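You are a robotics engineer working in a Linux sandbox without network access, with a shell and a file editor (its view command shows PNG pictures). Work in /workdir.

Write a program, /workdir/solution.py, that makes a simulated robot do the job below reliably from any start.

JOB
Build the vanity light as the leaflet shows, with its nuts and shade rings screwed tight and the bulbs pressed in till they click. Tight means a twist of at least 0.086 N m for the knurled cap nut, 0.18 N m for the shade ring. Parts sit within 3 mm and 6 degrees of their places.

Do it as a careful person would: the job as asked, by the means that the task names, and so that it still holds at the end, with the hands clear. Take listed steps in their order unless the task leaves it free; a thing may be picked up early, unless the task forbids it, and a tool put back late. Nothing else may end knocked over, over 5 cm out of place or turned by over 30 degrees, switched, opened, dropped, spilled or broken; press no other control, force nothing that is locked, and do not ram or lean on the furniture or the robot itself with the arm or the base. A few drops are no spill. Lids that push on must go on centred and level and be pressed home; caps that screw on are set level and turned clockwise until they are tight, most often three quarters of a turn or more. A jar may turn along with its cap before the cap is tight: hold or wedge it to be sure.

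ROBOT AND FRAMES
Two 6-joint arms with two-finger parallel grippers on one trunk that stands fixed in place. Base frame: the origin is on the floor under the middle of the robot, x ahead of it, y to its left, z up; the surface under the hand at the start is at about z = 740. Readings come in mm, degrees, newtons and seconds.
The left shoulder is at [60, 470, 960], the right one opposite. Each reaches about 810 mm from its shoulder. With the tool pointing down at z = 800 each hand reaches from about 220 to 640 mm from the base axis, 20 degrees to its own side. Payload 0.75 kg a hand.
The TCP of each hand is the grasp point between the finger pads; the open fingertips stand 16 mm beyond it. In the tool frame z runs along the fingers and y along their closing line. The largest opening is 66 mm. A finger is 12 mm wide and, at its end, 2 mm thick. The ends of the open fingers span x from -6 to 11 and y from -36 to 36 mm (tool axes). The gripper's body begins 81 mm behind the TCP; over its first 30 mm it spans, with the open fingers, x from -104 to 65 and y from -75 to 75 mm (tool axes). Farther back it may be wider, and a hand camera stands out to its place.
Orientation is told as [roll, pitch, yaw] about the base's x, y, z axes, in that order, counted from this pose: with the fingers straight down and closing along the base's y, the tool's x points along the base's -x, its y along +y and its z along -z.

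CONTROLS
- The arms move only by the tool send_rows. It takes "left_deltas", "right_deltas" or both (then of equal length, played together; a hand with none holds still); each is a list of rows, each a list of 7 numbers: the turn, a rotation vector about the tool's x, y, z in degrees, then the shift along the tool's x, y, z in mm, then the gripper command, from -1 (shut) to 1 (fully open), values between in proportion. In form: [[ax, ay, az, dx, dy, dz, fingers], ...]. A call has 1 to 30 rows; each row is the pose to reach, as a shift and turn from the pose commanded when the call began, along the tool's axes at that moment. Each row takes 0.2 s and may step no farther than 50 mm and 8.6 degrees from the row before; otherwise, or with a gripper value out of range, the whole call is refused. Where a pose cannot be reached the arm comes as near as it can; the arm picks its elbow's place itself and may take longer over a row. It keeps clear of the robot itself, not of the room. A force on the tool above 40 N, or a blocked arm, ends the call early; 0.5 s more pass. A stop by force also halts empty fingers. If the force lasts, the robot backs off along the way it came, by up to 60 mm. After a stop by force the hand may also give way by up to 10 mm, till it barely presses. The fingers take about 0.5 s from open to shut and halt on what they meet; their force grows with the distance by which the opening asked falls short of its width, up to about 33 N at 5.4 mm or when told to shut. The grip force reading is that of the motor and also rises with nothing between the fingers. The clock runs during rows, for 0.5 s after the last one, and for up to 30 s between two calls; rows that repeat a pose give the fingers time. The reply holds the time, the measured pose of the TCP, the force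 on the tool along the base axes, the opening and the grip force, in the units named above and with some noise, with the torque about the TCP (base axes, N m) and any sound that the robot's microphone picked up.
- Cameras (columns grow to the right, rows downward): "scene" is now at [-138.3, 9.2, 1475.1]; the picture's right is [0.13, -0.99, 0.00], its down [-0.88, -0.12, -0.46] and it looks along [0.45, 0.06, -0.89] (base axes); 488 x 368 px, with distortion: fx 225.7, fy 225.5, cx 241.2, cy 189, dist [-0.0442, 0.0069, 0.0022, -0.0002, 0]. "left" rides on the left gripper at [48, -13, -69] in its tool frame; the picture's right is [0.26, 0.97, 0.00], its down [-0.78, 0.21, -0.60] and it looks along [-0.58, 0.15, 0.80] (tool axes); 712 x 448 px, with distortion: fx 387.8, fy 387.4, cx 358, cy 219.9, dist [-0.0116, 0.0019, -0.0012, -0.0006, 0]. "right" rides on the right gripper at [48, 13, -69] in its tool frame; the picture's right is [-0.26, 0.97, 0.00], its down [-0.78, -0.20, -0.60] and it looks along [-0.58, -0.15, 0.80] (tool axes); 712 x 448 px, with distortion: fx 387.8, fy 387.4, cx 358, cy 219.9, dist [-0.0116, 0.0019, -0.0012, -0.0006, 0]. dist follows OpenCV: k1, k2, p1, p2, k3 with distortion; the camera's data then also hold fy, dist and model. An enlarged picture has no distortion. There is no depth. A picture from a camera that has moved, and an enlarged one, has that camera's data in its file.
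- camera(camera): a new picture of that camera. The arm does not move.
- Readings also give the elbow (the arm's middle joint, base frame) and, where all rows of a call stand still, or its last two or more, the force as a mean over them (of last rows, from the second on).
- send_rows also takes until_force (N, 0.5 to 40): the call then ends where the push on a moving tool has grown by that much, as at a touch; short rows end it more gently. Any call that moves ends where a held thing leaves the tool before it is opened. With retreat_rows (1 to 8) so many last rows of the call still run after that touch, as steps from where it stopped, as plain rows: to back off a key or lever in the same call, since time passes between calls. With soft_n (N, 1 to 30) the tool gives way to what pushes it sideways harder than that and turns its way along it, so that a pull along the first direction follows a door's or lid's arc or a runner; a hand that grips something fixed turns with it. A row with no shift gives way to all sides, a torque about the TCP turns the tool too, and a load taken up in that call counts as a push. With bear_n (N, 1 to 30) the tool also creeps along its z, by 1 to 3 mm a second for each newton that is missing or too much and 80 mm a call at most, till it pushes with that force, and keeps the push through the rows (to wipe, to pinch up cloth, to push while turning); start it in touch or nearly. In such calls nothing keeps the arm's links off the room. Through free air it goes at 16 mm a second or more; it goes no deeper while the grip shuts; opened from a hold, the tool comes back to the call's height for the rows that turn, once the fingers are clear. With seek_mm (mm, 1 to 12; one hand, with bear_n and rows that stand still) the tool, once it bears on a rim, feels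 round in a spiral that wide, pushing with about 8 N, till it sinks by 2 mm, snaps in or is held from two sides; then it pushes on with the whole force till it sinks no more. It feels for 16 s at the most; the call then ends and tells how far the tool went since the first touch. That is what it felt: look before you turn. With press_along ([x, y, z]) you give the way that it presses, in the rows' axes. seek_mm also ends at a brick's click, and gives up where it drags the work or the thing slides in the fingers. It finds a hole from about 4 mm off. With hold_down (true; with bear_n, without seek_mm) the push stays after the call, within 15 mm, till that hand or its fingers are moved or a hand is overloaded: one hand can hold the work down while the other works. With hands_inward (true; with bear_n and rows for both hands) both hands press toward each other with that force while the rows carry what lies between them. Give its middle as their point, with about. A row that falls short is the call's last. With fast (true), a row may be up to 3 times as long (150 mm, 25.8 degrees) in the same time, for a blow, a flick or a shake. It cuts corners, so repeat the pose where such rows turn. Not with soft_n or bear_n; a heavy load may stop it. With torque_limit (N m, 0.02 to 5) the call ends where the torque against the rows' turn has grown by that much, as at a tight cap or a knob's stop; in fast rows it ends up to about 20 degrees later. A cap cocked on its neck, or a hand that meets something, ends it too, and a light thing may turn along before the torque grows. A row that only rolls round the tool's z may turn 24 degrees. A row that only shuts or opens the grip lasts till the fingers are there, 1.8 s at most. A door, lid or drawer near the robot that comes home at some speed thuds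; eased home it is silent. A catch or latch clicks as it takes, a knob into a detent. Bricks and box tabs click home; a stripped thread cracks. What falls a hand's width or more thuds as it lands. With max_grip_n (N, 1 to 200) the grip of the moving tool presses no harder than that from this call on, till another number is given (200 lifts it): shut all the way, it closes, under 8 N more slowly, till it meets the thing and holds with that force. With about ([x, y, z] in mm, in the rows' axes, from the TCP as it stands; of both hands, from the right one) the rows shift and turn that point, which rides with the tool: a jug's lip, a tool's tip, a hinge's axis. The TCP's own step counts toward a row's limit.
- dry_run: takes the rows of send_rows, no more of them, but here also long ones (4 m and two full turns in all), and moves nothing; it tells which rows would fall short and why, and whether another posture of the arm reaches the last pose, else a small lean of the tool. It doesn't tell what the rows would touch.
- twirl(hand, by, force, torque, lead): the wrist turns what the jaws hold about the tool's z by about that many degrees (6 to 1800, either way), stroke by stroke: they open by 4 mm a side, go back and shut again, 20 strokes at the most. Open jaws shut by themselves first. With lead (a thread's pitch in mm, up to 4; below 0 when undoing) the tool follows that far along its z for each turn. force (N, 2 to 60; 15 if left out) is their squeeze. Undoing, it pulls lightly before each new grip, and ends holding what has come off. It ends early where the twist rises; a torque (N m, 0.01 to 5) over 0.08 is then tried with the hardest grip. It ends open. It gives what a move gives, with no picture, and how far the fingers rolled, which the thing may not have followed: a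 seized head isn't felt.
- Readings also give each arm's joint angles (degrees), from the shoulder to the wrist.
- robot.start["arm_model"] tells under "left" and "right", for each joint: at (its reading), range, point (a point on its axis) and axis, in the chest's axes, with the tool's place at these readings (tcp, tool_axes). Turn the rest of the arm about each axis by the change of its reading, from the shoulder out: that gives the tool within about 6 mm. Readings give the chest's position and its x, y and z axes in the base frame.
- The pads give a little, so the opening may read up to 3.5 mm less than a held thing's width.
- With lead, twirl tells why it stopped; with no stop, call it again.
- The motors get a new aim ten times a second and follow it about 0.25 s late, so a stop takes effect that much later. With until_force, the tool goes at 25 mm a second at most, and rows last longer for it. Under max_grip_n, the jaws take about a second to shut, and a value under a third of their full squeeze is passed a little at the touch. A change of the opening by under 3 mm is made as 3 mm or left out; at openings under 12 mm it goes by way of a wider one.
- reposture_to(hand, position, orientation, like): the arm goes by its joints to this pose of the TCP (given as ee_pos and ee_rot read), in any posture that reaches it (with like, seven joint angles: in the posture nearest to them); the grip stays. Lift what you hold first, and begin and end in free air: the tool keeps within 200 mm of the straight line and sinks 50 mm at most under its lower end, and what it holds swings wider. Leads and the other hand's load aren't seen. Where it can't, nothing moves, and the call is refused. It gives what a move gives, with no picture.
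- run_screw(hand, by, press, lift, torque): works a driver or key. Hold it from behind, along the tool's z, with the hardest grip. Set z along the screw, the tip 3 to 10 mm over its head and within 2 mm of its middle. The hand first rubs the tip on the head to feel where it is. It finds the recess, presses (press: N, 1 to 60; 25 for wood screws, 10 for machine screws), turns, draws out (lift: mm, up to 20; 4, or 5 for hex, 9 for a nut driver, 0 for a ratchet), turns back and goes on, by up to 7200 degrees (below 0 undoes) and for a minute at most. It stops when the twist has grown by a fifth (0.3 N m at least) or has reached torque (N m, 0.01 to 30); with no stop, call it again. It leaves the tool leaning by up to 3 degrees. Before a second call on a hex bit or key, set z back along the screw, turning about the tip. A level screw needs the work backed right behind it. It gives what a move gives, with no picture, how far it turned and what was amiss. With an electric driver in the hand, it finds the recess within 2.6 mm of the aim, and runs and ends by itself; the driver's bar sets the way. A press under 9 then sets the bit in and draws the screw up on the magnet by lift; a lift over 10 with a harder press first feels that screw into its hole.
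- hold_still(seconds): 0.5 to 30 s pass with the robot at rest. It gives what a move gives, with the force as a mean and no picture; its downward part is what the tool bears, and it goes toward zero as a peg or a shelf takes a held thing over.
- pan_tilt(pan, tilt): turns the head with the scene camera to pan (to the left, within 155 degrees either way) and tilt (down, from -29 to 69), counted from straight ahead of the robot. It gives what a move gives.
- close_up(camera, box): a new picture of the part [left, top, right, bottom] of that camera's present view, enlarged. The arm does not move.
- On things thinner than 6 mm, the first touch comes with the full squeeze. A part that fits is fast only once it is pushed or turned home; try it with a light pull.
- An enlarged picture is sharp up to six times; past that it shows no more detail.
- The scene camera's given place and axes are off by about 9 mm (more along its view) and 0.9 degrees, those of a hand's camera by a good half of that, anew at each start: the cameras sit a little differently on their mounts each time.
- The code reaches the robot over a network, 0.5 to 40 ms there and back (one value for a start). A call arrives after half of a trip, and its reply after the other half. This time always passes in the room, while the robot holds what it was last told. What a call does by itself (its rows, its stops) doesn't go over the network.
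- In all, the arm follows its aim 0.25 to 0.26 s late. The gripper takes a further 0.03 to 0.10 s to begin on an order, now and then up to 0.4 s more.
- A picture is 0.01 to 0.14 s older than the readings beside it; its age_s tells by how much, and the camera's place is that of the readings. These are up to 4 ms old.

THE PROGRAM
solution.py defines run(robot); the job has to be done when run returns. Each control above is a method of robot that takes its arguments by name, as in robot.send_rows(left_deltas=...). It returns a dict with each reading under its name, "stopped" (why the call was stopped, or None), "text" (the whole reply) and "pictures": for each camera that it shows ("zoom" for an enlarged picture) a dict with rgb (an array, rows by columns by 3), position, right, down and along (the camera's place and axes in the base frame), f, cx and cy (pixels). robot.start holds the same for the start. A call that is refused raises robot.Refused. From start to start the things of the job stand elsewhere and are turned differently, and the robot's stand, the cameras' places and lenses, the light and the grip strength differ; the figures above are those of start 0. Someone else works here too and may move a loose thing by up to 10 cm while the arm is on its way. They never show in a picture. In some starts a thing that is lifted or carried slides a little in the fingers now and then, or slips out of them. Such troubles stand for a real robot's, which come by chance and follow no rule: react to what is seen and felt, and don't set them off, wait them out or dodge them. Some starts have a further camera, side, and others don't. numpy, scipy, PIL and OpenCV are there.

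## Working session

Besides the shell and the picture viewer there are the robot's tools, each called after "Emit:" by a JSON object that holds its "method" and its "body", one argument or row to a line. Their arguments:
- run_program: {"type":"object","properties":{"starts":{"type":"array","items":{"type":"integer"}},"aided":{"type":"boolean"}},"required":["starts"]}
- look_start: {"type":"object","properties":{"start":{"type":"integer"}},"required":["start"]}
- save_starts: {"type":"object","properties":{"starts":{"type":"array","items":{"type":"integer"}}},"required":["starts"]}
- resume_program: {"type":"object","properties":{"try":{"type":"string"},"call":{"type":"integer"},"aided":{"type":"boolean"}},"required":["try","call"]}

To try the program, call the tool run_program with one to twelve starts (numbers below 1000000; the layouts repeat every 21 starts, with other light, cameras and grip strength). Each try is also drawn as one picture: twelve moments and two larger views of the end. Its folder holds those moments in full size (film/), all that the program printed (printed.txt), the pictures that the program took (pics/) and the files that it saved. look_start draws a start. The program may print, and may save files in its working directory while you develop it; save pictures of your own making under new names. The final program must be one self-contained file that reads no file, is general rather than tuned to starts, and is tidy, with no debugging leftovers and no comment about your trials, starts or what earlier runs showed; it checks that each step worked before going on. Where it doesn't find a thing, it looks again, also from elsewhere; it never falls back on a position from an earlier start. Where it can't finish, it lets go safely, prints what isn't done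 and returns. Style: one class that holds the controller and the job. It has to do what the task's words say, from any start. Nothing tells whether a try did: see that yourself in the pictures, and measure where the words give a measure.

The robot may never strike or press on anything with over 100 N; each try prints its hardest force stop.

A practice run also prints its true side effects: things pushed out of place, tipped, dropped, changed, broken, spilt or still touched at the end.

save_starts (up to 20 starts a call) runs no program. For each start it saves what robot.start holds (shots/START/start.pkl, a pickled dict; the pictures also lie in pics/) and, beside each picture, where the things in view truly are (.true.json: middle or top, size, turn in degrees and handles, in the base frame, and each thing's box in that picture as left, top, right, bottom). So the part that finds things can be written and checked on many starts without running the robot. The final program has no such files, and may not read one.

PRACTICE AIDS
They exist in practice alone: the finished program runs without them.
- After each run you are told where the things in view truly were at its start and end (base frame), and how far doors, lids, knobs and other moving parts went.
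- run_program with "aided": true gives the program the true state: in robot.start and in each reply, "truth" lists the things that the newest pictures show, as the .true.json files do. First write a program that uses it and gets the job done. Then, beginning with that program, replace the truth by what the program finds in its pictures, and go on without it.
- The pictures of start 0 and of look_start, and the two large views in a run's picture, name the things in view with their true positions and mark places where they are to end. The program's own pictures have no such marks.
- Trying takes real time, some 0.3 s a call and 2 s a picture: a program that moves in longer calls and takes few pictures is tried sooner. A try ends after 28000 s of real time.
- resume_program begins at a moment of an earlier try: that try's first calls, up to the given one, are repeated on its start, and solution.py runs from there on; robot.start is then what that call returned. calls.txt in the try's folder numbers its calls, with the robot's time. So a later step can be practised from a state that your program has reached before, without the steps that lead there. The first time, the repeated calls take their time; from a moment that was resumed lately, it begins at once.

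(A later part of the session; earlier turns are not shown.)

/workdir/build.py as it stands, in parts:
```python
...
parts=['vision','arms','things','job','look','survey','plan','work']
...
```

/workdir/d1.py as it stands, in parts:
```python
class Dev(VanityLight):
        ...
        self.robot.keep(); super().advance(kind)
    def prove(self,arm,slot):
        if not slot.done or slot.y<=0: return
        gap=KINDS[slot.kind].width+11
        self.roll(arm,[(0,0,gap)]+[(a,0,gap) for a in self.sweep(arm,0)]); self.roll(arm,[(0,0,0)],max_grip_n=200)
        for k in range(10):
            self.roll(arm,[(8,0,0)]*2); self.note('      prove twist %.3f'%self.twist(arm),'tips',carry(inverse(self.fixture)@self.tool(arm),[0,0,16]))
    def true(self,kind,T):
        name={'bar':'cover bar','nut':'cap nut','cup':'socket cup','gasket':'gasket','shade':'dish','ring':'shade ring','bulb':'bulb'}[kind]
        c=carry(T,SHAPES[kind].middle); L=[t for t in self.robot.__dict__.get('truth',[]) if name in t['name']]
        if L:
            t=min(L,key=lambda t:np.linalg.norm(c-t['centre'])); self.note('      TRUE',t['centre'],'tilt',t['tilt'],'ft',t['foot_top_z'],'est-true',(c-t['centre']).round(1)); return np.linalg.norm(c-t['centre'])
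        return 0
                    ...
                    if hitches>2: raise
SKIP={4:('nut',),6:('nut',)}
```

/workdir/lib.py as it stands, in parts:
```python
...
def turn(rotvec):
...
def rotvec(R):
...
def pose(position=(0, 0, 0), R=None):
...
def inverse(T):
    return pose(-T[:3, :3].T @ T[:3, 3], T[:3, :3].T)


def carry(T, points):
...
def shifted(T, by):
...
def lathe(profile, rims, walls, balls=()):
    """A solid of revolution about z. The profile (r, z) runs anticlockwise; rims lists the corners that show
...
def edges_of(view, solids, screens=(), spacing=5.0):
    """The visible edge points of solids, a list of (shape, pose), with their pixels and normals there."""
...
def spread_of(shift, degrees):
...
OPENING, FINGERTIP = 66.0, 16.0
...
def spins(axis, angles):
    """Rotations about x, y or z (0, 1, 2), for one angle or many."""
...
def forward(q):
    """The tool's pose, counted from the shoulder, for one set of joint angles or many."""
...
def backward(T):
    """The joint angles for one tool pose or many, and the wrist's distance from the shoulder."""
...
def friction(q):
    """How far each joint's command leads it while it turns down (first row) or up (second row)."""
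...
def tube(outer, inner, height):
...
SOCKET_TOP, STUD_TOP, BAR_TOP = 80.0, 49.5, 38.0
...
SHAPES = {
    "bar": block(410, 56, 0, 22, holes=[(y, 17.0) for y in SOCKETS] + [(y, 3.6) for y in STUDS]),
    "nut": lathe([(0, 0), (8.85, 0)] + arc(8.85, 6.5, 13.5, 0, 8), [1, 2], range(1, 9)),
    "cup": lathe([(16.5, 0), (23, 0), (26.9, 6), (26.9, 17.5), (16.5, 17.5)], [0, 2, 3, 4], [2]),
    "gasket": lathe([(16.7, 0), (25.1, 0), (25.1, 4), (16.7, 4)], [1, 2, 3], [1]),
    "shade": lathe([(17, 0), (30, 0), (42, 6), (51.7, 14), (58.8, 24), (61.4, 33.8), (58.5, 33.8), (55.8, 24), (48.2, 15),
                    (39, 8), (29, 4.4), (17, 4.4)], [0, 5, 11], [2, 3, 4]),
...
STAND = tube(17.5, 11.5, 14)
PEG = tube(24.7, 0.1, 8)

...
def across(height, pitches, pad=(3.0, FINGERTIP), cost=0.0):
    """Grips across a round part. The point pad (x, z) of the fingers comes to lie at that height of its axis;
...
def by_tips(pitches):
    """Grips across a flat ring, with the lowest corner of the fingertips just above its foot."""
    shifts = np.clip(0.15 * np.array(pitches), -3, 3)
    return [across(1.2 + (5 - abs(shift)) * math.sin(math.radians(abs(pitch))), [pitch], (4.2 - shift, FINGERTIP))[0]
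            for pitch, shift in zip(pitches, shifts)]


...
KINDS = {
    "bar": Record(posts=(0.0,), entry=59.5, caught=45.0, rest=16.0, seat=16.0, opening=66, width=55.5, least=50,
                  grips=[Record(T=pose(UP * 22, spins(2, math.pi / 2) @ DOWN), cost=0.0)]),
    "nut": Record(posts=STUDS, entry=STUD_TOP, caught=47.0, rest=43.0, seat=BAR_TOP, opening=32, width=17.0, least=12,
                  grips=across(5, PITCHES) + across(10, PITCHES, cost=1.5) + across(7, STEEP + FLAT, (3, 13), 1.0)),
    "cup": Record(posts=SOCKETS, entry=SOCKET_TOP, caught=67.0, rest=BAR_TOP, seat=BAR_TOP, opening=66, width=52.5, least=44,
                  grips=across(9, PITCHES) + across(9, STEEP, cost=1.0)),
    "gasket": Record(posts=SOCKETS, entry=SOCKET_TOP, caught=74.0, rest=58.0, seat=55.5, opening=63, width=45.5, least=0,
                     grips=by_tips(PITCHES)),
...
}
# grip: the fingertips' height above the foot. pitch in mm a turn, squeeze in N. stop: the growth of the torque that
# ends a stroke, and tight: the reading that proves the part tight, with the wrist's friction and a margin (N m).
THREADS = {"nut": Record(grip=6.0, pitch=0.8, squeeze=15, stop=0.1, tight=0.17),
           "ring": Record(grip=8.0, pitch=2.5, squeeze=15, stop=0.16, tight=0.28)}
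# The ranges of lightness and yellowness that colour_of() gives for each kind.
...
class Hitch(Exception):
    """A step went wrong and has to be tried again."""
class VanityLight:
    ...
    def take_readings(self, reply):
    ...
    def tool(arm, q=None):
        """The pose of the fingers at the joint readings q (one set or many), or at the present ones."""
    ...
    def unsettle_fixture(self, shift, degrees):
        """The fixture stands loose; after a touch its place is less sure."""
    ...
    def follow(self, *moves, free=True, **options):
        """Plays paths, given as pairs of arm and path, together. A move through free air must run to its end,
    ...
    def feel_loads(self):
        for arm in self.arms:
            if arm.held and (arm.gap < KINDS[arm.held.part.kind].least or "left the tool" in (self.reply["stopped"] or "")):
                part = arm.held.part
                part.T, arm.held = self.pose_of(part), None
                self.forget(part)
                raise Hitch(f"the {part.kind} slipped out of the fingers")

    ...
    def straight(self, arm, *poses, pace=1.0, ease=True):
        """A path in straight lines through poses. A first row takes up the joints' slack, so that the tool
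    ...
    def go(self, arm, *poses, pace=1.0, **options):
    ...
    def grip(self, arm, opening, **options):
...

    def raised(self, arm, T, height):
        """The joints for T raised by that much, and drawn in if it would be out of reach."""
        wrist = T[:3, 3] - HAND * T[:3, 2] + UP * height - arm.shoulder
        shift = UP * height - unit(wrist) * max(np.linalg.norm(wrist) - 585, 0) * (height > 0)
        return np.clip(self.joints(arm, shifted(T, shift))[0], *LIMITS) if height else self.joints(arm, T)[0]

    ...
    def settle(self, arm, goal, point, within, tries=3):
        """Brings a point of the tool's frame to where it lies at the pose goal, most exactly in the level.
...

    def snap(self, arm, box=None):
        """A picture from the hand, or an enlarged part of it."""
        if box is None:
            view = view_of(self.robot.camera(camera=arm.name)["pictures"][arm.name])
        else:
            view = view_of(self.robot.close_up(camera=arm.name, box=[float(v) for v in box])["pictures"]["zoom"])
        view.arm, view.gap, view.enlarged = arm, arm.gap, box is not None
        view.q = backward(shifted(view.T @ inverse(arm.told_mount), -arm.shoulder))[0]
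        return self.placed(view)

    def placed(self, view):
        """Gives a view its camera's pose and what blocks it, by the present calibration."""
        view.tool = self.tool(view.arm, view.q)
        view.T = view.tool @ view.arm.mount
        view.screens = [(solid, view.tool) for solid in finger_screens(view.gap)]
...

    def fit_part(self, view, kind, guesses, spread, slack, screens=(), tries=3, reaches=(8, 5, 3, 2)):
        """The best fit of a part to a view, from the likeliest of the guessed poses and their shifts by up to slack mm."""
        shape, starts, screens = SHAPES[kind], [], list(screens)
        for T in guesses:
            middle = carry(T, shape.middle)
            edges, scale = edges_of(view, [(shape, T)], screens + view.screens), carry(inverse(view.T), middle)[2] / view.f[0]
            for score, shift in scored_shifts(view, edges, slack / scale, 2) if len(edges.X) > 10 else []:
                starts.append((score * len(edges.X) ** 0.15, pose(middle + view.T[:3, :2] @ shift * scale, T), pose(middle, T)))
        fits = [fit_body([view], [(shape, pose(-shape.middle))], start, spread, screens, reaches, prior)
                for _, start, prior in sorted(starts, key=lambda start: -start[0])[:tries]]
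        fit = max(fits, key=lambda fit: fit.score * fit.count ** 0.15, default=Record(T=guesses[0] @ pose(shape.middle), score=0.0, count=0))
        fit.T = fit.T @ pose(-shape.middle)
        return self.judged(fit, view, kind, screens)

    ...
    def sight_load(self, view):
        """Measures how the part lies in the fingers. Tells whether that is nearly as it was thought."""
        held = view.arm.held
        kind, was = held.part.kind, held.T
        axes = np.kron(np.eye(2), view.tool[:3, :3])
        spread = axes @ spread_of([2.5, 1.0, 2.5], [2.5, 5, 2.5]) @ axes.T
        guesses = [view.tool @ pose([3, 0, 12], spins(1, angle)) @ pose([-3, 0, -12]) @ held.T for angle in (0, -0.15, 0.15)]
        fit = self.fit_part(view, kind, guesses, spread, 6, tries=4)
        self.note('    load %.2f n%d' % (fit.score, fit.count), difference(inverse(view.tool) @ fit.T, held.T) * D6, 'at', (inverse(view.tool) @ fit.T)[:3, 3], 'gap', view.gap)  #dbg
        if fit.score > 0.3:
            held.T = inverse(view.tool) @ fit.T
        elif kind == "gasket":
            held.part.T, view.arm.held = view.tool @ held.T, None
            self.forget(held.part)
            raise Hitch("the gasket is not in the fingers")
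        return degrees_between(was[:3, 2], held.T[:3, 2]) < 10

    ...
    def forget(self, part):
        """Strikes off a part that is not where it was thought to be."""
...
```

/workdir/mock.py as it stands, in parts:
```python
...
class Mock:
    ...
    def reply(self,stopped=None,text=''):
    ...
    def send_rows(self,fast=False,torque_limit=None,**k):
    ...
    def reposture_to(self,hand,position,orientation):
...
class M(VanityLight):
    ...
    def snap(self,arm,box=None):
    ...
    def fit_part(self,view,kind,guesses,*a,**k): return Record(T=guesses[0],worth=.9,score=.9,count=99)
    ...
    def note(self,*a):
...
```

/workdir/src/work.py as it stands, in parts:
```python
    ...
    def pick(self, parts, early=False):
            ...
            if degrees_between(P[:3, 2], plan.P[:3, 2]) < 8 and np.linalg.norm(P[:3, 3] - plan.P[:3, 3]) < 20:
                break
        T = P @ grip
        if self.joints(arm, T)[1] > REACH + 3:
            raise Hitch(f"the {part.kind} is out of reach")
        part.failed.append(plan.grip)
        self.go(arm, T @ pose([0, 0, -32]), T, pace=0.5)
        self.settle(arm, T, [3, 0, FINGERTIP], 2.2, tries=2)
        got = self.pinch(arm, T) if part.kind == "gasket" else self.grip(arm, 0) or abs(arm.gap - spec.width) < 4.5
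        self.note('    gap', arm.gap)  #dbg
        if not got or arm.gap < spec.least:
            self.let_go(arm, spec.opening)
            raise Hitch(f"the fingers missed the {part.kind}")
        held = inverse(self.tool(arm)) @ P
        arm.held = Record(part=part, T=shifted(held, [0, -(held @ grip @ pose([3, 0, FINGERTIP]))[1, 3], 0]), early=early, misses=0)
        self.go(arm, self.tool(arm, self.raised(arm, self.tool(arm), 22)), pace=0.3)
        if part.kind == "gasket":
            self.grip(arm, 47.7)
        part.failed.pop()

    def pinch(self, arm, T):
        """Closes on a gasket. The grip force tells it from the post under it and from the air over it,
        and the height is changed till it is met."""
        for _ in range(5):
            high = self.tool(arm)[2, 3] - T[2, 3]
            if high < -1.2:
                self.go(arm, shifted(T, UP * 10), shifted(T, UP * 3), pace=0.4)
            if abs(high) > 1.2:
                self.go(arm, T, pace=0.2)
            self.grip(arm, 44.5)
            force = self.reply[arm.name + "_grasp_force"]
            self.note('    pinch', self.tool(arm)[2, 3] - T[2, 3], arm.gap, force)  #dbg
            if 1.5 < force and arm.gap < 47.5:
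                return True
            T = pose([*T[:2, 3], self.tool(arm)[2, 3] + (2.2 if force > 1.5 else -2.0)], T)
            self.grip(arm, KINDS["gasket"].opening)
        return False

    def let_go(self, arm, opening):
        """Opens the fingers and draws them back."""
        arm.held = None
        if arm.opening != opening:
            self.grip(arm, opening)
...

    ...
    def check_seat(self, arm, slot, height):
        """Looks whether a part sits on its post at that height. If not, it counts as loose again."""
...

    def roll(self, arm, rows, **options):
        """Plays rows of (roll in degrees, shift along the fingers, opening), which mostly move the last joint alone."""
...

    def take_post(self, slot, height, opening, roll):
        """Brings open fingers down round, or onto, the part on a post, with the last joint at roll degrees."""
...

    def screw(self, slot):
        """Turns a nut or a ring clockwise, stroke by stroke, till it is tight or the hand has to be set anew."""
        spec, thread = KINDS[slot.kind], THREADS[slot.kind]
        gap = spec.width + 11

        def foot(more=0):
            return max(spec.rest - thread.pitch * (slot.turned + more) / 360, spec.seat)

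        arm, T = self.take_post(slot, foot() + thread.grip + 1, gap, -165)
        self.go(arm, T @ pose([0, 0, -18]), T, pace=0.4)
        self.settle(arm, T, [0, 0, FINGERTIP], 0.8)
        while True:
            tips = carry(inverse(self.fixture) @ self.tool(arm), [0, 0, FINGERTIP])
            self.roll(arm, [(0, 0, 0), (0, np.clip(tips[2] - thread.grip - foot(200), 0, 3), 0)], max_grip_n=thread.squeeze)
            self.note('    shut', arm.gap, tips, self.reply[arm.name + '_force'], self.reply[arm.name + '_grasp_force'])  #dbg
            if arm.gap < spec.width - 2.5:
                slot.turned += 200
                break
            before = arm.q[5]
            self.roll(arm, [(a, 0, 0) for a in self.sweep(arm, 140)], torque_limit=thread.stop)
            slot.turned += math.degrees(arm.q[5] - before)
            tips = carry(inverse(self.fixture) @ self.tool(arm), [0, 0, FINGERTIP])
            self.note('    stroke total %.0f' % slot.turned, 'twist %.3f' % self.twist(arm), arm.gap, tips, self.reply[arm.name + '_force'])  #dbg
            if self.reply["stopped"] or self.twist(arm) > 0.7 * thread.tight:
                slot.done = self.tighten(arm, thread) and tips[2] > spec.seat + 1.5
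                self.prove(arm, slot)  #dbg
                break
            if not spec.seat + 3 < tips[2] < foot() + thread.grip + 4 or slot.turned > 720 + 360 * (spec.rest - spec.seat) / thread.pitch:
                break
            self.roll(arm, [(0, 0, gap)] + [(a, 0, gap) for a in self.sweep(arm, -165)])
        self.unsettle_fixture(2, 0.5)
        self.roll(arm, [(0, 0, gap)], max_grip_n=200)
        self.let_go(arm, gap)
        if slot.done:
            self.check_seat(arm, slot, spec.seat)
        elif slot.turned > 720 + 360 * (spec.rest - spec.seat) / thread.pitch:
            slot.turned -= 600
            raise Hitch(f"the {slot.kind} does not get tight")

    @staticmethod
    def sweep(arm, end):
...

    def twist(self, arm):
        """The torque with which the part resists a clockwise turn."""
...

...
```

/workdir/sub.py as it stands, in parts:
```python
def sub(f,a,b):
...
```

View /workdir/m1.png

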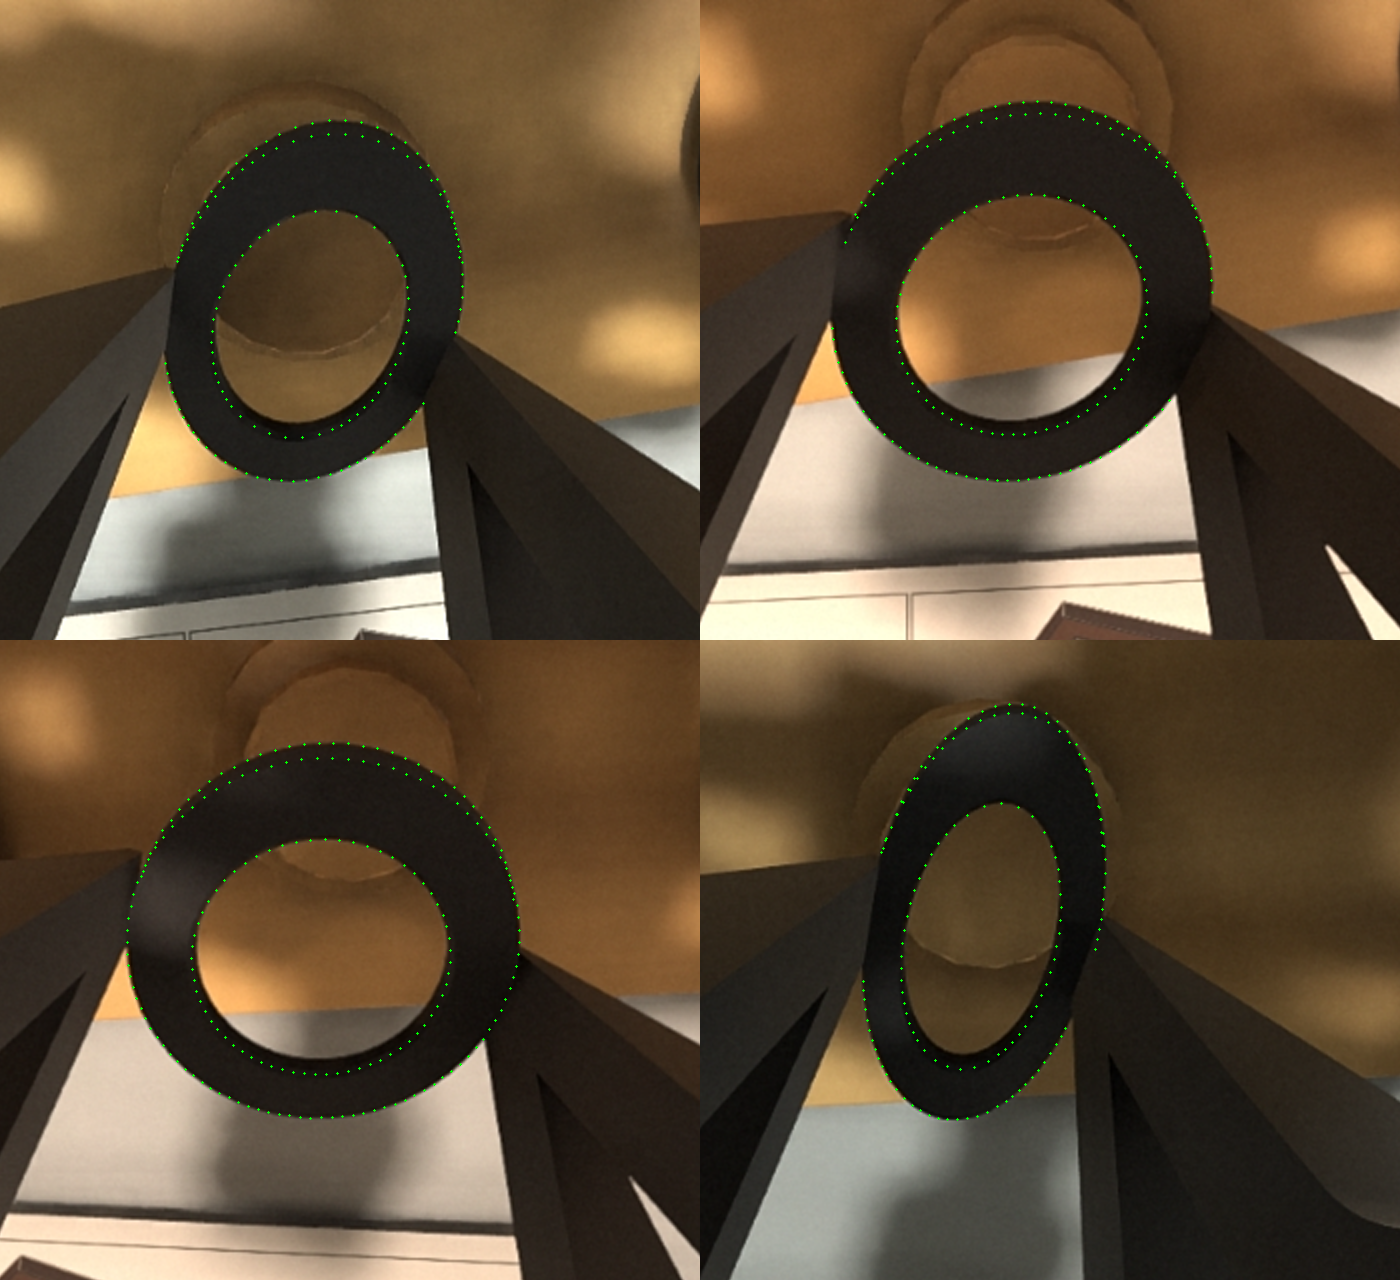

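```bash
cd /workdir && cat sub.py && cat > p1.py <<'E'
from sub import sub
sub('vision','''    return pose(-T[:3, :3].T @ T[:3, 3], T[:3, :3].T)
''','''    return np.linalg.inv(T)
''')
sub('things','''[1, 2, 3], [1]),
    "shade"''','''[1, 2, 3], [1]),
    "shade"''')
sub('things','''PEG = tube(24.7, 0.1, 8)''','''PEG = lathe([(0, 0), (24.7, 0), (24.7, 8), (15.5, 8), (15.5, 12), (0, 12)], [], [])''')
sub('things','''with the lowest corner of the fingertips just above its foot."""''','''with the lowest corner of the fingertips just below its foot."""''')
sub('things','''across(1.2 + (5 - abs(shift))''','''across(-2.3 + (5 - abs(shift))''')
sub('things','''entry=SOCKET_TOP, caught=74.0, rest=58.0, seat=55.5, opening=63, width=45.5, least=0,''','''entry=SOCKET_TOP + 3, caught=86.0, rest=80.5, seat=55.5, opening=63, width=50.0, least=15,''')
sub('things','''# grip: the fingertips' height above the foot. pitch''','''# grip: the least and the greatest height of the fingertips above the foot. pitch''')
sub('things','grip=6.0, pitch','grip=(4.5, 11.0), pitch')
sub('things','grip=8.0, pitch','grip=(5.0, 15.0), pitch')
sub('job',''' or "left the tool" in (self.reply["stopped"] or "")):''',''' or self.reply[arm.name + "_grasp_force"] < 4):''')
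sub('job','''    def raised(self, arm, T, height):''','''    def relax(self, arm, opening, **options):
        """Commands each joint to the middle of its friction, where it neither creeps nor pushes, and sets the grip."""
        aim = arm.q + (friction(arm.q) + arm.lead).mean(0)
        T = inverse(forward(arm.aim)) @ forward(aim)
        rows = [[*np.degrees(rotvec(T)), *T[:3, 3], 2 * gap / OPENING - 1] for gap in (arm.opening, opening)]
        arm.aim, arm.opening = aim, opening
        self.take_readings(self.robot.send_rows(**{arm.name + "_deltas": np.array(rows).tolist()}, **options))

    def raised(self, arm, T, height):''')
sub('look','''        view.q = backward(shifted(view.T @ inverse(arm.told_mount), -arm.shoulder))[0]
        return self.placed(view)''','''        view.q = backward(shifted(view.T @ inverse(arm.told_mount), -arm.shoulder))[0]
        drift = np.linalg.norm((forward(view.q) - forward(arm.q))[:3, 3])
        if drift > 0.3: self.note('    drift %.2f' % drift)  #dbg
        if patience and drift > 0.7 and box is None:
            self.take_readings(self.robot.hold_still(seconds=0.5))
            return self.snap(arm, box, patience - 1)
        return self.placed(view)''')
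sub('look','''def snap(self, arm, box=None):
        """A picture from the hand, or an enlarged part of it."""''','''def snap(self, arm, box=None, patience=2):
        """A picture from the hand, or an enlarged part of it. It is taken again if the arm had not come to rest."""''')
sub('look','''tries=3, reaches=(8, 5, 3, 2)):
        """The best fit of a part to a view, from the likeliest of the guessed poses and their shifts by up to slack mm."""
        shape, starts, screens = SHAPES[kind], [], list(screens)''','''tries=3, squash=1.0):
        """The best fit of a part to a view, from the likeliest of the guessed poses and their shifts by up to slack mm.
        squash scales the part along its y."""
        shape, starts, screens, form = SHAPES[kind], [], list(screens), np.diag([1, squash, 1, 1])''')
sub('look','edges_of(view, [(shape, T)], screens + view.screens), carry','edges_of(view, [(shape, T @ form)], screens + view.screens), carry')
sub('look','[(shape, pose(-shape.middle))], start, spread, screens, reaches, prior)','[(shape, pose(-shape.middle) @ form)], start, spread, screens, (8, 5, 3, 2), prior)')
sub('look','''        spread = axes @ spread_of([2.5, 1.0, 2.5], [2.5, 5, 2.5]) @ axes.T
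        guesses = [view.tool @ pose([3, 0, 12], spins(1, angle)) @ pose([-3, 0, -12]) @ held.T for angle in (0, -0.15, 0.15)]
        fit = self.fit_part(view, kind, guesses, spread, 6, tries=4)''','''        spread = axes @ spread_of([2.5, 1.0 + 3 * (kind == "shade"), 2.5], [2.5 + 2.5 * (kind == "shade"), 5, 2.5]) @ axes.T
        swings = [(a, b, 0) for a in ((0, -0.12, 0.12, -0.24, 0.24) if kind == "shade" else (0,)) for b in (0, -0.15, 0.15, -0.3, 0.3)]
        guesses = [view.tool @ pose([3, 0, 12], turn(by)) @ pose([-3, 0, -12]) @ held.T for by in swings]
        fit = self.fit_part(view, kind, guesses, spread, 6, tries=5, squash=min((view.gap + 1) / 50.2, 1) if kind == "gasket" else 1)''')
sub('look','''        elif kind == "gasket":
            held.part.T, view.arm.held = view.tool @ held.T, None
            self.forget(held.part)
            raise Hitch("the gasket is not in the fingers")
''','')
s=open('src/work.py').read()
a=s.index('    def pinch('); b=s.index('    def let_go(')
s=s[:a]+s[b:]
a=s.index('        got = self.pinch'); b=s.index('        part.failed.pop()')
s=s[:a]+'''        if part.kind == "gasket" and self.tool(arm)[2, 3] > T[2, 3] + 1:
            self.go(arm, T, pace=0.2)
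        self.grip(arm, 0, free=False)
        self.note('    gap', arm.gap, 'high %.1f' % (self.tool(arm)[2, 3] - T[2, 3]))  #dbg
        if abs(arm.gap - spec.width) > 4.5 or arm.gap < spec.least:
            self.let_go(arm, spec.opening)
            raise Hitch(f"the fingers missed the {part.kind}")
        held = inverse(self.tool(arm)) @ P
        arm.held = Record(part=part, T=shifted(held, [0, -(held @ grip @ pose([3, 0, FINGERTIP]))[1, 3], 0]), early=early, misses=0)
        path = self.straight(arm, self.tool(arm, self.raised(arm, self.tool(arm), 22)), pace=0.05 if part.kind == "gasket" else 0.3)
        self.follow((arm, path))
'''+s[b:]
a=s.index('    def roll('); b=s.index('    def take_post(')
s=s[:a]+'''    def roll(self, arm, end, opening, **options):
        """Sets the grip, and then turns the last joint alone to the angle end (degrees)."""
        aim, by = arm.aim, end - math.degrees(arm.aim[5])
        angles = np.linspace(0, by, math.ceil(abs(by) / 23.9) + 1)[int(opening == arm.opening):]
        rows = [[0, 0, float(angle), 0, 0, 0, 2 * opening / OPENING - 1] for angle in angles]
        arm.aim, arm.opening, arm.way[5] = np.r_[aim[:5], math.radians(end)], opening, by > 0
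        self.take_readings(self.robot.send_rows(**{arm.name + "_deltas": rows}, **options))

'''+s[b:]
a=s.index('    def screw('); b=s.index('    def twist(')
s=s[:a]+'''    def screw(self, slot):
        """Turns a nut or a ring clockwise, stroke by stroke, till it is tight or the hand has to be set anew."""
        spec, thread = KINDS[slot.kind], THREADS[slot.kind]
        gap, most = spec.width + 11, 720 + 360 * (spec.rest - spec.seat) / thread.pitch

        def foot():
            return max(spec.rest - thread.pitch * slot.turned / 360, spec.seat)

        arm, T = self.take_post(slot, foot() + thread.grip[0] + 1, gap, -165)
        self.go(arm, T @ pose([0, 0, -18]), T, pace=0.4)
        self.settle(arm, T, [0, 0, FINGERTIP], 0.8)
        while slot.turned < most:
            self.relax(arm, 0, max_grip_n=thread.squeeze)
            self.note('    shut', arm.gap, carry(inverse(self.fixture) @ self.tool(arm), [0, 0, FINGERTIP]), self.reply[arm.name + '_force'])  #dbg
            if abs(arm.gap - spec.width) > 2.5:
                slot.turned += 100
                break
            before = arm.q[5]
            self.roll(arm, 140, 0, torque_limit=thread.stop)
            slot.turned += max(math.degrees(arm.q[5] - before), 60)
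            tips = carry(inverse(self.fixture) @ self.tool(arm), [0, 0, FINGERTIP])
            self.note('    stroke total %.0f' % slot.turned, 'twist %.3f' % self.twist(arm), arm.gap, tips, self.reply[arm.name + '_force'])  #dbg
            if self.reply["stopped"] or self.twist(arm) > 0.7 * thread.tight:
                slot.done = tips[2] > spec.seat + 1.5 and self.tighten(arm, spec, thread)
                self.prove(arm, slot)  #dbg
                break
            if not spec.seat + 2.5 < tips[2] < foot() + thread.grip[1] or np.linalg.norm(tips[:2] - [0, slot.y]) > 5:
                break
            self.roll(arm, -165, gap)
        self.unsettle_fixture(2, 0.5)
        self.relax(arm, gap, max_grip_n=200)
        self.let_go(arm, gap)
        if slot.done:
            self.check_seat(arm, slot, spec.seat)
        elif slot.turned >= most:
            slot.turned -= 600
            raise Hitch(f"the {slot.kind} does not get tight")

    def tighten(self, arm, spec, thread):
        """Turns on in small steps with the hardest grip. Tells whether the torque proved the part tight."""
        self.relax(arm, 0, max_grip_n=200)
        twists = []
        while arm.aim[5] < math.radians(170) and len(twists) < 24 and abs(arm.gap - spec.width) < 2.5:
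            self.roll(arm, math.degrees(arm.aim[5]) + (5 if twists else 8), 0)
            twists.append(self.twist(arm))
            self.note('      tighten %.3f' % twists[-1], arm.gap, 'lag %.1f' % math.degrees(arm.aim[5] - arm.q[5]))  #dbg
            if len(twists) > 1 and np.mean(twists[-2:]) > thread.tight:
                return abs(arm.gap - spec.width) < 2.5
            if len(twists) > 3 and np.mean(twists[-3:]) < 0.45 * thread.tight:
                break
        return False

'''+s[b:]
open('src/work.py','w').write(s)
sub('work','''        self.let_go(arm, spec.opening)
        self.check_seat(arm, slot, spec.rest''','''        if slot.kind == "gasket":
            arm.held = None
            self.relax(arm, 53)
            self.take_readings(self.robot.hold_still(seconds=1.0))
        self.let_go(arm, spec.opening)
        self.check_seat(arm, slot, spec.rest''')
E
python3 p1.py; python3 - <<'E'
s=open('/workdir/d1.py').read()
a=s.index('    def prove'); b=s.index('    def true')
s=s[:a]+'''    def prove(self,arm,slot):
        if not slot.done or slot.y<=0 or slot.kind=='nut': return
        gap=KINDS[slot.kind].width+11
        self.roll(arm,0,gap); self.relax(arm,0,max_grip_n=200)
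        for k in range(8):
            self.roll(arm,8*k+8,0); self.note('      prove twist %.3f'%self.twist(arm),'lag %.1f' % math.degrees(arm.aim[5] - arm.q[5]),'tips',carry(inverse(self.fixture)@self.tool(arm),[0,0,16]))
'''+s[b:]
s=s.replace("SKIP={4:('nut',),6:('nut',)}","SKIP={n:('nut',) for n in (4,6,7,10)}")
open('/workdir/d1.py','w').write(s)
E
grep -n "hold_still\|def send_rows\|grasp_force\|Dev\|prove" mock.py | head; python3 build.py d1.py harness.py; python3 mock.py 1 4 2>&1 | tail -8
```

```text
def sub(f,a,b):
    f='/workdir/src/'+f+'.py' if '.' not in f else f
    s=open(f).read(); assert s.count(a)==1,(f,s.count(a),a); open(f,'w').write(s.replace(a,b))
12:            r[n+'_finger_gap']=s.gap; r[n+'_force']=np.zeros(3); r[n+'_ft_torque']=UP*.4*(self.turns>2); r[n+'_grasp_force']=5
24:    def send_rows(self,fast=False,torque_limit=None,**k):
64:    def prove(self,*a): pass
   238 HITCH the fingers missed the gasket
   245 HITCH the fingers missed the gasket
   252 HITCH the fingers missed the gasket
   259 HITCH the fingers missed the gasket
   265 HITCH the fingers missed the gasket
   275 HITCH the fingers missed the gasket
FAILED the fingers missed the gasket
4 robot s 275 calls 171 pics 38 real 7 {}
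```

```bash
cd /workdir && cat mock.py
```

```text
"""dev: kinematic mock (no vision): python3 mock.py layouts..."""
from pl1 import *
class Mock:
    class Refused(Exception): pass
    def __init__(self,job):
        self.job=job; self.t=0; self.width=0; self.turns=0; self.calls=0; self.worst=[]; self.pics=0
        self.a={a.name:Record(q=a.q.copy(),aim=a.q.copy(),gap=66.,arm=a) for a in job.arms}
    def reply(self,stopped=None,text=''):
        r={'stopped':stopped,'text':text,'time_s':self.t}; self.calls+=1
        for n,s in self.a.items():
            T=shifted(forward(s.q),s.arm.shoulder); r[n+'_ee_pos']=T[:3,3]; r[n+'_ee_rot']=Rotation.from_matrix(T[:3,:3]@DOWN).as_euler('xyz',degrees=True)
            r[n+'_finger_gap']=s.gap; r[n+'_force']=np.zeros(3); r[n+'_ft_torque']=UP*.4*(self.turns>2); r[n+'_grasp_force']=5
        return r
    def move(self,s,T,ground=None):
        q,d=backward(T)
        if d>604: print('   FAR',d)
        if ground is not None:
            if abs(q-s.aim).max()>.6: print('   JUMP',np.degrees(q-s.aim).round(),np.degrees(q).round(),self.job.doing)
            if (abs(np.degrees(q))>[180,106,175,178,125,178]).any() or q[4]<.1: print('   LIMIT',np.degrees(q).round(),self.job.doing)
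            for t in (.25,.5,.75,1):
                P=shifted(forward(s.q+(q-s.aim)*t),s.arm.shoulder); h=s.arm.held
                self.worst.append((max(overlap(ground.tight,P,BODY)+5,overlap(ground.tight,P,finger_points(s.gap)) if self.job.doing[0]=='fly' else -99,overlap(ground.tight,P@h.T,skin(SHAPES[h.part.kind],8))-3 if h and self.job.doing[0]=='fly' else -99),self.job.doing,round(self.t)))
        s.aim=q; lo,hi=friction(q); s.q=np.clip(s.q,q-hi,q-lo)
    def send_rows(self,fast=False,torque_limit=None,**k):
        ground=self.job.relief(self.job.standing())
        for n,s in self.a.items():
            if n+'_deltas' not in k: continue
            rows=np.array(k[n+'_deltas'],float); assert len(rows)<=30 and abs(rows[:,6]).max()<=1
            R=np.vstack([np.zeros(7),rows]); tr=Rotation.from_rotvec(R[:,:3],degrees=True); da=np.degrees((tr[:-1].inv()*tr[1:]).magnitude()); ds=np.linalg.norm(np.diff(R[:,3:6],axis=0),axis=1)
            pure=(abs(R[:,[0,1,3,4,5]]).max()==0)
            if ds.max()>50*(3 if fast else 1) or da.max()>(24 if pure else 25.8 if fast else 8.6): print('   REFUSED',ds.max(),da.max(),self.job.doing)
            T0=forward(s.aim)
            for r in rows:
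                self.move(s,T0@pose(r[3:6],turn(np.radians(r[:3]))),ground); want=(r[6]+1)*33
                g=max(want,self.width) if want<s.gap else want
                if abs(g-s.gap)>5 and len(rows)<3: self.t+=.5
                s.gap=g
        self.t+=.2*len(rows)+.55
        if torque_limit:
            self.turns+=1
            if self.turns>2:
                for s in self.a.values(): s.aim=s.q.copy()
                return self.reply('torque')
        return self.reply(text='click')
    def reposture_to(self,hand,position,orientation):
        s=self.a[hand]; self.move(s,pose(np.array(position)-s.arm.shoulder,Rotation.from_euler('xyz',orientation,degrees=True).as_matrix()@DOWN)); self.t+=2
        return self.reply()
class M(VanityLight):
    doing=('',)
    def snap(self,arm,box=None):
        self.robot.pics+=1; return self.placed(Record(**vars(arm.lens),arm=arm,gap=arm.gap,q=arm.q))
    def sight_fixture(self,view,least=25): return True
    def fit_part(self,view,kind,guesses,*a,**k): return Record(T=guesses[0],worth=.9,score=.9,count=99)
    def pick(self,parts,early=False):
        self.robot.width=KINDS[parts[0].kind].width*(parts[0].kind!='gasket'); self.doing=('pick',parts[0].kind); super().pick(parts,early)
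    def screw(self,slot): self.robot.turns=0; self.robot.width=KINDS[slot.kind].width; self.doing=('screw',slot.kind); super().screw(slot)
    def press(self,slot): self.robot.width=0; self.doing=('press',); super().press(slot)
    def deliver(self,arm): self.doing=('deliver',arm.held.part.kind); super().deliver(arm)
    def fly(self,*a,**k):
        d=self.doing; self.doing=('fly',)+d
        try: super().fly(*a,**k)
        finally: self.doing=d
    def check_seat(self,arm,slot,height): self.snap(arm); slot.part.T=pose([0,slot.y,height],slot.part.T if slot.kind=='bar' else None)
    def prove(self,*a): pass
    def told(self,*a): return ''
    def note(self,*a):
        if a[0]=='HITCH' or VERB: print('  ',round(self.robot.t),*a)
VERB='-v' in sys.argv
if __name__=='__main__':
  for s in map(int,[a for a in sys.argv[1:] if a!='-v']):
    job=make(s,np.random.default_rng(s)); job.__class__=M; job.robot=Mock(job); t=time.time()
    if len(job.parts)<18:
        for k in ('ring','bulb'):
            while job.missing(k): job.parts.append(Record(kind=k,T=pose(carry(job.mat,[90,-20,0])) if k=='ring' else lying(k,carry(job.mat,[-100+100*job.missing(k),570,-9]),s),slot=None,failed=[]))
    for a,y in zip(job.arms,(200,-80)): job.jump(a,pose([235,y,1100],DOWN))
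    try: job.build()
    except Hitch as h: print('FAILED',h)
    W={}
    for w,d,tt in job.robot.worst:
        if w>W.get(d,(-1,))[0]: W[d]=(round(float(w)),tt)
    print(s,'robot s %.0f calls %d pics %d real %.0f'%(job.robot.t,job.robot.calls,job.robot.pics,time.time()-t),W)
```

```bash
cd /workdir && python3 - <<'E'
from sub import sub
sub('mock.py',"*(parts[0].kind!='gasket')","")
sub('mock.py',"    def reposture_to(","    def hold_still(self,seconds): self.t+=seconds; return self.reply()\n    def reposture_to(")
E
python3 mock.py 1 4 7 10 2>&1 | tail -8; python3 build.py d1.py harness.py
```

```text
1 robot s 549 calls 349 pics 85 real 17 {}
4 robot s 548 calls 341 pics 83 real 18 {}
7 robot s 532 calls 337 pics 81 real 14 {}
10 robot s 516 calls 321 pics 79 real 14 {('fly', 'deliver', 'bar'): (-1, 20), ('fly', 'deliver', 'ring'): (-1, 316)}
```

Emit:
{"method": "run_program", "body": {
  "starts": [1,4,6,7,10],
  "aided": true
}}

```text
start 1: the program ran to its end; ended at 420 s after 348 calls; force stops 0; side effects: none; picture: runs/018_start1/film.png
truly, at the start (base frame, mm): lamp cover bar middle [317.0, 131.0, 760.0], turned 97.0 degrees; socket cup middle [277.0, -142.0, 756.0], turned 46.0 degrees; shade gasket middle [573.0, 355.0, 759.0], turned 90.0 degrees; frosted dish shade middle [370.0, 475.0, 766.0], turned 90.0 degrees; socket cup middle [335.0, -279.0, 758.0], turned -61.0 degrees; shade gasket middle [573.0, 275.0, 759.0], turned 90.0 degrees; frosted dish shade middle [540.0, 475.0, 766.0], turned 90.0 degrees; socket cup middle [442.0, -138.0, 758.0], turned 3.0 degrees; shade gasket middle [573.0, 195.0, 759.0], turned 90.0 degrees; frosted dish shade middle [563.0, -179.0, 766.0], turned 90.0 degrees; knurled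 cap nut middle [438.0, -202.0, 759.0], turned -164.0 degrees; knurled cap nut middle [376.0, -393.0, 750.0], turned 64.0 degrees; shade ring middle [588.0, 87.0, 759.0], turned -100.0 degrees; push-in bulb middle [449.0, 687.0, 759.0], turned -31.0 degrees; shade ring middle [573.0, 25.0, 759.0], turned 90.0 degrees; push-in bulb middle [565.0, 744.0, 759.0], turned 90.0 degrees
truly, at the end (base frame, mm): lamp cover bar middle [437.0, 153.0, 776.0], turned 88.0 degrees; socket cup middle [277.0, -142.0, 756.0], turned 46.0 degrees; shade gasket middle [573.0, 355.0, 759.0], turned 90.0 degrees; frosted dish shade middle [370.0, 475.0, 766.0], turned 90.0 degrees; socket cup middle [335.0, -279.0, 758.0], turned -61.0 degrees; shade gasket middle [573.0, 275.0, 759.0], turned 90.0 degrees; frosted dish shade middle [540.0, 475.0, 766.0], turned 90.0 degrees; socket cup middle [442.0, -138.0, 758.0], turned 3.0 degrees; shade gasket middle [573.0, 195.0, 759.0], turned 90.0 degrees; frosted dish shade middle [563.0, -179.0, 766.0], turned 90.0 degrees; knurled cap nut middle [436.0, 81.0, 796.0], turned -94.0 degrees; knurled cap nut middle [441.0, 221.0, 796.0], turned -104.0 degrees; shade ring middle [588.0, 87.0, 759.0], turned -100.0 degrees; push-in bulb middle [449.0, 687.0, 759.0], turned -31.0 degrees; shade ring middle [573.0, 25.0, 759.0], turned 90.0 degrees; push-in bulb middle [565.0, 744.0, 759.0], turned 90.0 degrees
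on.py", line 1626, in advance
    (self.press if begun.kind == "bulb" else self.screw)(begun)
    ~~~~~~~~~~~~~~~~~~~~~~~~~~~~~~~~~~~~~~~~~~~~~~~~~~~~^^^^^^^
  File "solution.py", line 1579, in screw
    raise Hitch(f"the {slot.kind} does not get tight")
<run_path>.Hitch: the nut does not get tight

start 4: the program ran to its end; ended at 881 s after 1082 calls; force stops 0; side effects: vl shade2 is still touched; picture: runs/018_start4/film.png
truly, at the start (base frame, mm): lamp cover bar middle [327.0, 150.0, 760.0], turned -90.0 degrees; socket cup middle [366.0, -294.0, 758.0], turned -3.0 degrees; shade gasket middle [573.0, 355.0, 759.0], turned 90.0 degrees; frosted dish shade middle [356.0, 506.0, 766.0], turned 120.0 degrees; socket cup middle [294.0, -162.0, 758.0], turned 128.0 degrees; shade gasket middle [573.0, 275.0, 759.0], turned 90.0 degrees; frosted dish shade middle [540.0, 475.0, 766.0], turned 90.0 degrees; socket cup middle [420.0, -140.0, 758.0], turned 90.0 degrees; shade gasket middle [573.0, 195.0, 759.0], turned 90.0 degrees; frosted dish shade middle [602.0, -231.0, 766.0], turned -146.0 degrees; knurled cap nut middle [479.0, -206.0, 759.0], turned 109.0 degrees; knurled cap nut middle [637.0, -57.0, 749.0], turned -93.0 degrees; shade ring middle [536.0, 102.0, 759.0], turned -172.0 degrees; push-in bulb middle [416.0, 660.0, 759.0], turned 141.0 degrees; shade ring middle [570.0, 16.0, 759.0], turned 49.0 degrees; push-in bulb middle [549.0, 719.0, 759.0], turned 152.0 degrees
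truly, at the end (base frame, mm): lamp cover bar middle [442.0, 151.0, 776.0], turned -90.0 degrees; socket cup middle [444.0, 290.0, 796.0], turned 67.0 degrees; frosted dish shade middle [442.0, 149.0, 835.0], turned -43.0 degrees; socket cup middle [443.0, 10.0, 796.0], turned -102.0 degrees; frosted dish shade middle [442.0, 149.0, 826.0], turned 25.0 degrees; shade gasket middle [443.0, 9.0, 807.0], turned 63.0 degrees; frosted dish shade middle [316.0, -77.0, 957.0], turned -63.0 degrees; knurled cap nut middle [479.0, -206.0, 759.0], turned 109.0 degrees; knurled cap nut middle [637.0, -57.0, 749.0], turned -93.0 degrees; shade ring middle [328.0, 67.0, 759.0], turned -65.0 degrees; push-in bulb middle [416.0, 660.0, 759.0], turned 141.0 degrees; shade ring middle [331.0, 187.0, 759.0], turned 170.0 degrees; push-in bulb middle [549.0, 719.0, 759.0], turned 152.0 degrees; shade ring middle [573.0, -55.0, 759.0], turned 90.0 degrees; push-in bulb middle [362.0, 719.0, 759.0], turned -81.0 degrees; lamp backplate middle [444.0, 150.0, 789.0], turned -90.0 degrees
^^^^^^^^^^^^^^^^^^^^^^^^^^^^^^^^^^^^^^^^^
  File "solution.py", line 1475, in insert
    return self.look_at_fixture(arm)
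           ~~~~~~~~~~~~~~~~~~~~^^^^^
  File "solution.py", line 1174, in look_at_fixture
    raise Hitch("the fixture was not found")
<run_path>.Hitch: the fixture was not found

start 6: the program ran to its end; ended at 692 s after 666 calls; force stops 0; side effects: none; picture: runs/018_start6/film.png
truly, at the start (base frame, mm): lamp cover bar middle [377.0, 200.0, 760.0], turned -90.0 degrees; socket cup middle [321.0, -96.0, 755.0], turned 14.0 degrees; shade gasket middle [623.0, 405.0, 759.0], turned 90.0 degrees; frosted dish shade middle [362.0, 670.0, 766.0], turned -92.0 degrees; socket cup middle [366.0, -192.0, 758.0], turned 62.0 degrees; shade gasket middle [623.0, 325.0, 759.0], turned 90.0 degrees; frosted dish shade middle [646.0, 535.0, 766.0], turned -116.0 degrees; socket cup middle [470.0, -90.0, 758.0], turned 90.0 degrees; shade gasket middle [623.0, 245.0, 759.0], turned 90.0 degrees; frosted dish shade middle [619.0, -150.0, 766.0], turned -155.0 degrees; knurled cap nut middle [494.0, -150.0, 759.0], turned -32.0 degrees; knurled cap nut middle [552.0, -268.0, 759.0], turned 173.0 degrees; shade ring middle [606.0, 150.0, 759.0], turned 79.0 degrees; push-in bulb middle [652.0, 668.0, 767.0], turned 106.0 degrees; shade ring middle [673.0, 71.0, 759.0], turned 57.0 degrees; push-in bulb middle [517.0, 725.0, 759.0], turned 25.0 degrees
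truly, at the end (base frame, mm): lamp cover bar middle [505.0, 197.0, 776.0], turned -92.0 degrees; socket cup middle [500.0, 56.0, 796.0], turned 61.0 degrees; shade gasket middle [504.0, 196.0, 807.0], turned 59.0 degrees; frosted dish shade middle [506.0, 196.0, 826.0], turned -162.0 degrees; socket cup middle [505.0, 195.0, 796.0], turned 150.0 degrees; shade gasket middle [500.0, 56.0, 807.0], turned 45.0 degrees; frosted dish shade middle [511.0, 335.0, 826.0], turned -141.0 degrees; socket cup middle [510.0, 335.0, 796.0], turned 140.0 degrees; shade gasket middle [509.0, 335.0, 807.0], turned 130.0 degrees; frosted dish shade middle [499.0, 55.0, 826.0], turned -94.0 degrees; knurled cap nut middle [494.0, -150.0, 759.0], turned -32.0 degrees; knurled cap nut middle [552.0, -268.0, 759.0], turned 173.0 degrees; shade ring middle [509.0, 335.0, 823.0], turned -48.0 degrees; push-in bulb middle [505.0, 196.0, 854.0], turned 155.0 degrees; shade ring middle [505.0, 196.0, 823.0], turned 131.0 degrees; push-in bulb middle [500.0, 56.0, 854.0], turned 77.0 degrees

start 7: the program ran to its end; ended at 188 s after 183 calls; force stops 0; side effects: none; picture: runs/018_start7/film.png
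truly, at the start (base frame, mm): lamp cover bar middle [327.0, 50.0, 760.0], turned -90.0 degrees; socket cup middle [330.0, -230.0, 758.0], turned 90.0 degrees; shade gasket middle [573.0, 255.0, 759.0], turned 90.0 degrees; frosted dish shade middle [370.0, 375.0, 766.0], turned 90.0 degrees; socket cup middle [340.0, -387.0, 758.0], turned 79.0 degrees; shade gasket middle [573.0, 175.0, 759.0], turned 90.0 degrees; frosted dish shade middle [540.0, 375.0, 766.0], turned 90.0 degrees; socket cup middle [420.0, -240.0, 758.0], turned 90.0 degrees; shade gasket middle [573.0, 95.0, 759.0], turned 90.0 degrees; frosted dish shade middle [562.0, -340.0, 766.0], turned -88.0 degrees; knurled cap nut middle [411.0, -304.0, 759.0], turned -1.0 degrees; shade ring middle [545.0, -214.0, 759.0], turned 45.0 degrees; push-in bulb middle [272.0, 482.0, 763.0], turned -178.0 degrees; shade ring middle [584.0, -98.0, 759.0], turned 59.0 degrees; push-in bulb middle [696.0, 399.0, 759.0], turned -172.0 degrees; shade ring middle [642.0, -176.0, 755.0], turned -97.0 degrees
truly, at the end (base frame, mm): lamp cover bar middle [442.0, 51.0, 776.0], turned -90.0 degrees; socket cup middle [442.0, 190.0, 796.0], turned 147.0 degrees; shade gasket middle [578.0, 258.0, 761.0], turned 97.0 degrees; frosted dish shade middle [370.0, 375.0, 766.0], turned 90.0 degrees; socket cup middle [443.0, 50.0, 796.0], turned -141.0 degrees; shade gasket middle [566.0, 154.0, 760.0], turned 103.0 degrees; frosted dish shade middle [540.0, 375.0, 766.0], turned 90.0 degrees; socket cup middle [442.0, -90.0, 796.0], turned 121.0 degrees; shade gasket middle [575.0, 93.0, 762.0], turned 81.0 degrees; frosted dish shade middle [562.0, -340.0, 766.0], turned -88.0 degrees; knurled cap nut middle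 [411.0, -304.0, 759.0], turned -1.0 degrees; shade ring middle [545.0, -214.0, 759.0], turned 45.0 degrees; push-in bulb middle [272.0, 482.0, 763.0], turned -176.0 degrees; shade ring middle [584.0, -98.0, 759.0], turned 59.0 degrees; push-in bulb middle [696.0, 399.0, 759.0], turned -172.0 degrees; shade ring middle [642.0, -176.0, 755.0], turned -97.0 degrees
follow((arm, path))
    ~~~~~~~~~~~^^^^^^^^^^^^^
  File "solution.py", line 778, in follow
    self.feel_loads()
    ~~~~~~~~~~~~~~~^^
  File "solution.py", line 794, in feel_loads
    raise Hitch(f"the {part.kind} slipped out of the fingers")
<run_path>.Hitch: the gasket slipped out of the fingers

start 10: the program ran to its end; ended at 365 s after 428 calls; force stops 0; side effects: vl shade2 is still touched; picture: runs/018_start10/film.png
truly, at the start (base frame, mm): lamp cover bar middle [327.0, 250.0, 760.0], turned -90.0 degrees; socket cup middle [506.0, -91.0, 758.0], turned 38.0 degrees; shade gasket middle [573.0, 455.0, 759.0], turned 90.0 degrees; frosted dish shade middle [314.0, 754.0, 762.0], turned 47.0 degrees; socket cup middle [347.0, -142.0, 758.0], turned 74.0 degrees; shade gasket middle [573.0, 375.0, 759.0], turned 90.0 degrees; frosted dish shade middle [540.0, 575.0, 766.0], turned 90.0 degrees; socket cup middle [420.0, -40.0, 758.0], turned 90.0 degrees; shade gasket middle [573.0, 295.0, 759.0], turned 90.0 degrees; frosted dish shade middle [629.0, -87.0, 765.0], turned -172.0 degrees; knurled cap nut middle [436.0, -103.0, 759.0], turned 146.0 degrees; knurled cap nut middle [431.0, -311.0, 750.0], turned -120.0 degrees; shade ring middle [572.0, 109.0, 759.0], turned 91.0 degrees; push-in bulb middle [269.0, 514.0, 763.0], turned -58.0 degrees; shade ring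 middle [633.0, 174.0, 757.0], turned 4.0 degrees; push-in bulb middle [696.0, 576.0, 759.0], turned 106.0 degrees
truly, at the end (base frame, mm): lamp cover bar middle [444.0, 249.0, 776.0], turned -90.0 degrees; socket cup middle [443.0, 250.0, 796.0], turned 88.0 degrees; frosted dish shade middle [444.0, 111.0, 826.0], turned -47.0 degrees; frosted dish shade middle [444.0, 251.0, 826.0], turned 53.0 degrees; shade gasket middle [443.0, 390.0, 807.0], turned 107.0 degrees; frosted dish shade middle [354.0, -100.0, 774.0], turned -168.0 degrees; knurled cap nut middle [431.0, -311.0, 750.0], turned -120.0 degrees; shade ring middle [572.0, 109.0, 759.0], turned 91.0 degrees; push-in bulb middle [269.0, 514.0, 763.0], turned -56.0 degrees; shade ring middle [634.0, 174.0, 757.0], turned 3.0 degrees; push-in bulb middle [696.0, 576.0, 759.0], turned 106.0 degrees; shade ring middle [349.0, -4.0, 759.0], turned 134.0 degrees; push-in bulb middle [385.0, 556.0, 768.0], turned 141.0 degrees; lamp backplate middle [443.0, 250.0, 789.0], turned -90.0 degrees; lamp parts board middle [455.0, 250.0, 751.0], turned -90.0 degrees; blue t-shirt middle [633.0, -356.0, 772.0], its own corners (two of the hem, then the upper outer ends) [[554.0, -360.0, 741.0], [626.0, -352.0, 741.0], [682.0, -454.0, 741.0], [578.0, -279.0, 741.0]], the middle of its top edge [717.0, -379.0, 745.0], 21% lying open
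.follow((arm, path))
    ~~~~~~~~~~~^^^^^^^^^^^^^
  File "solution.py", line 778, in follow
    self.feel_loads()
    ~~~~~~~~~~~~~~~^^
  File "solution.py", line 794, in feel_loads
    raise Hitch(f"the {part.kind} slipped out of the fingers")
<run_path>.Hitch: the shade slipped out of the fingers
```

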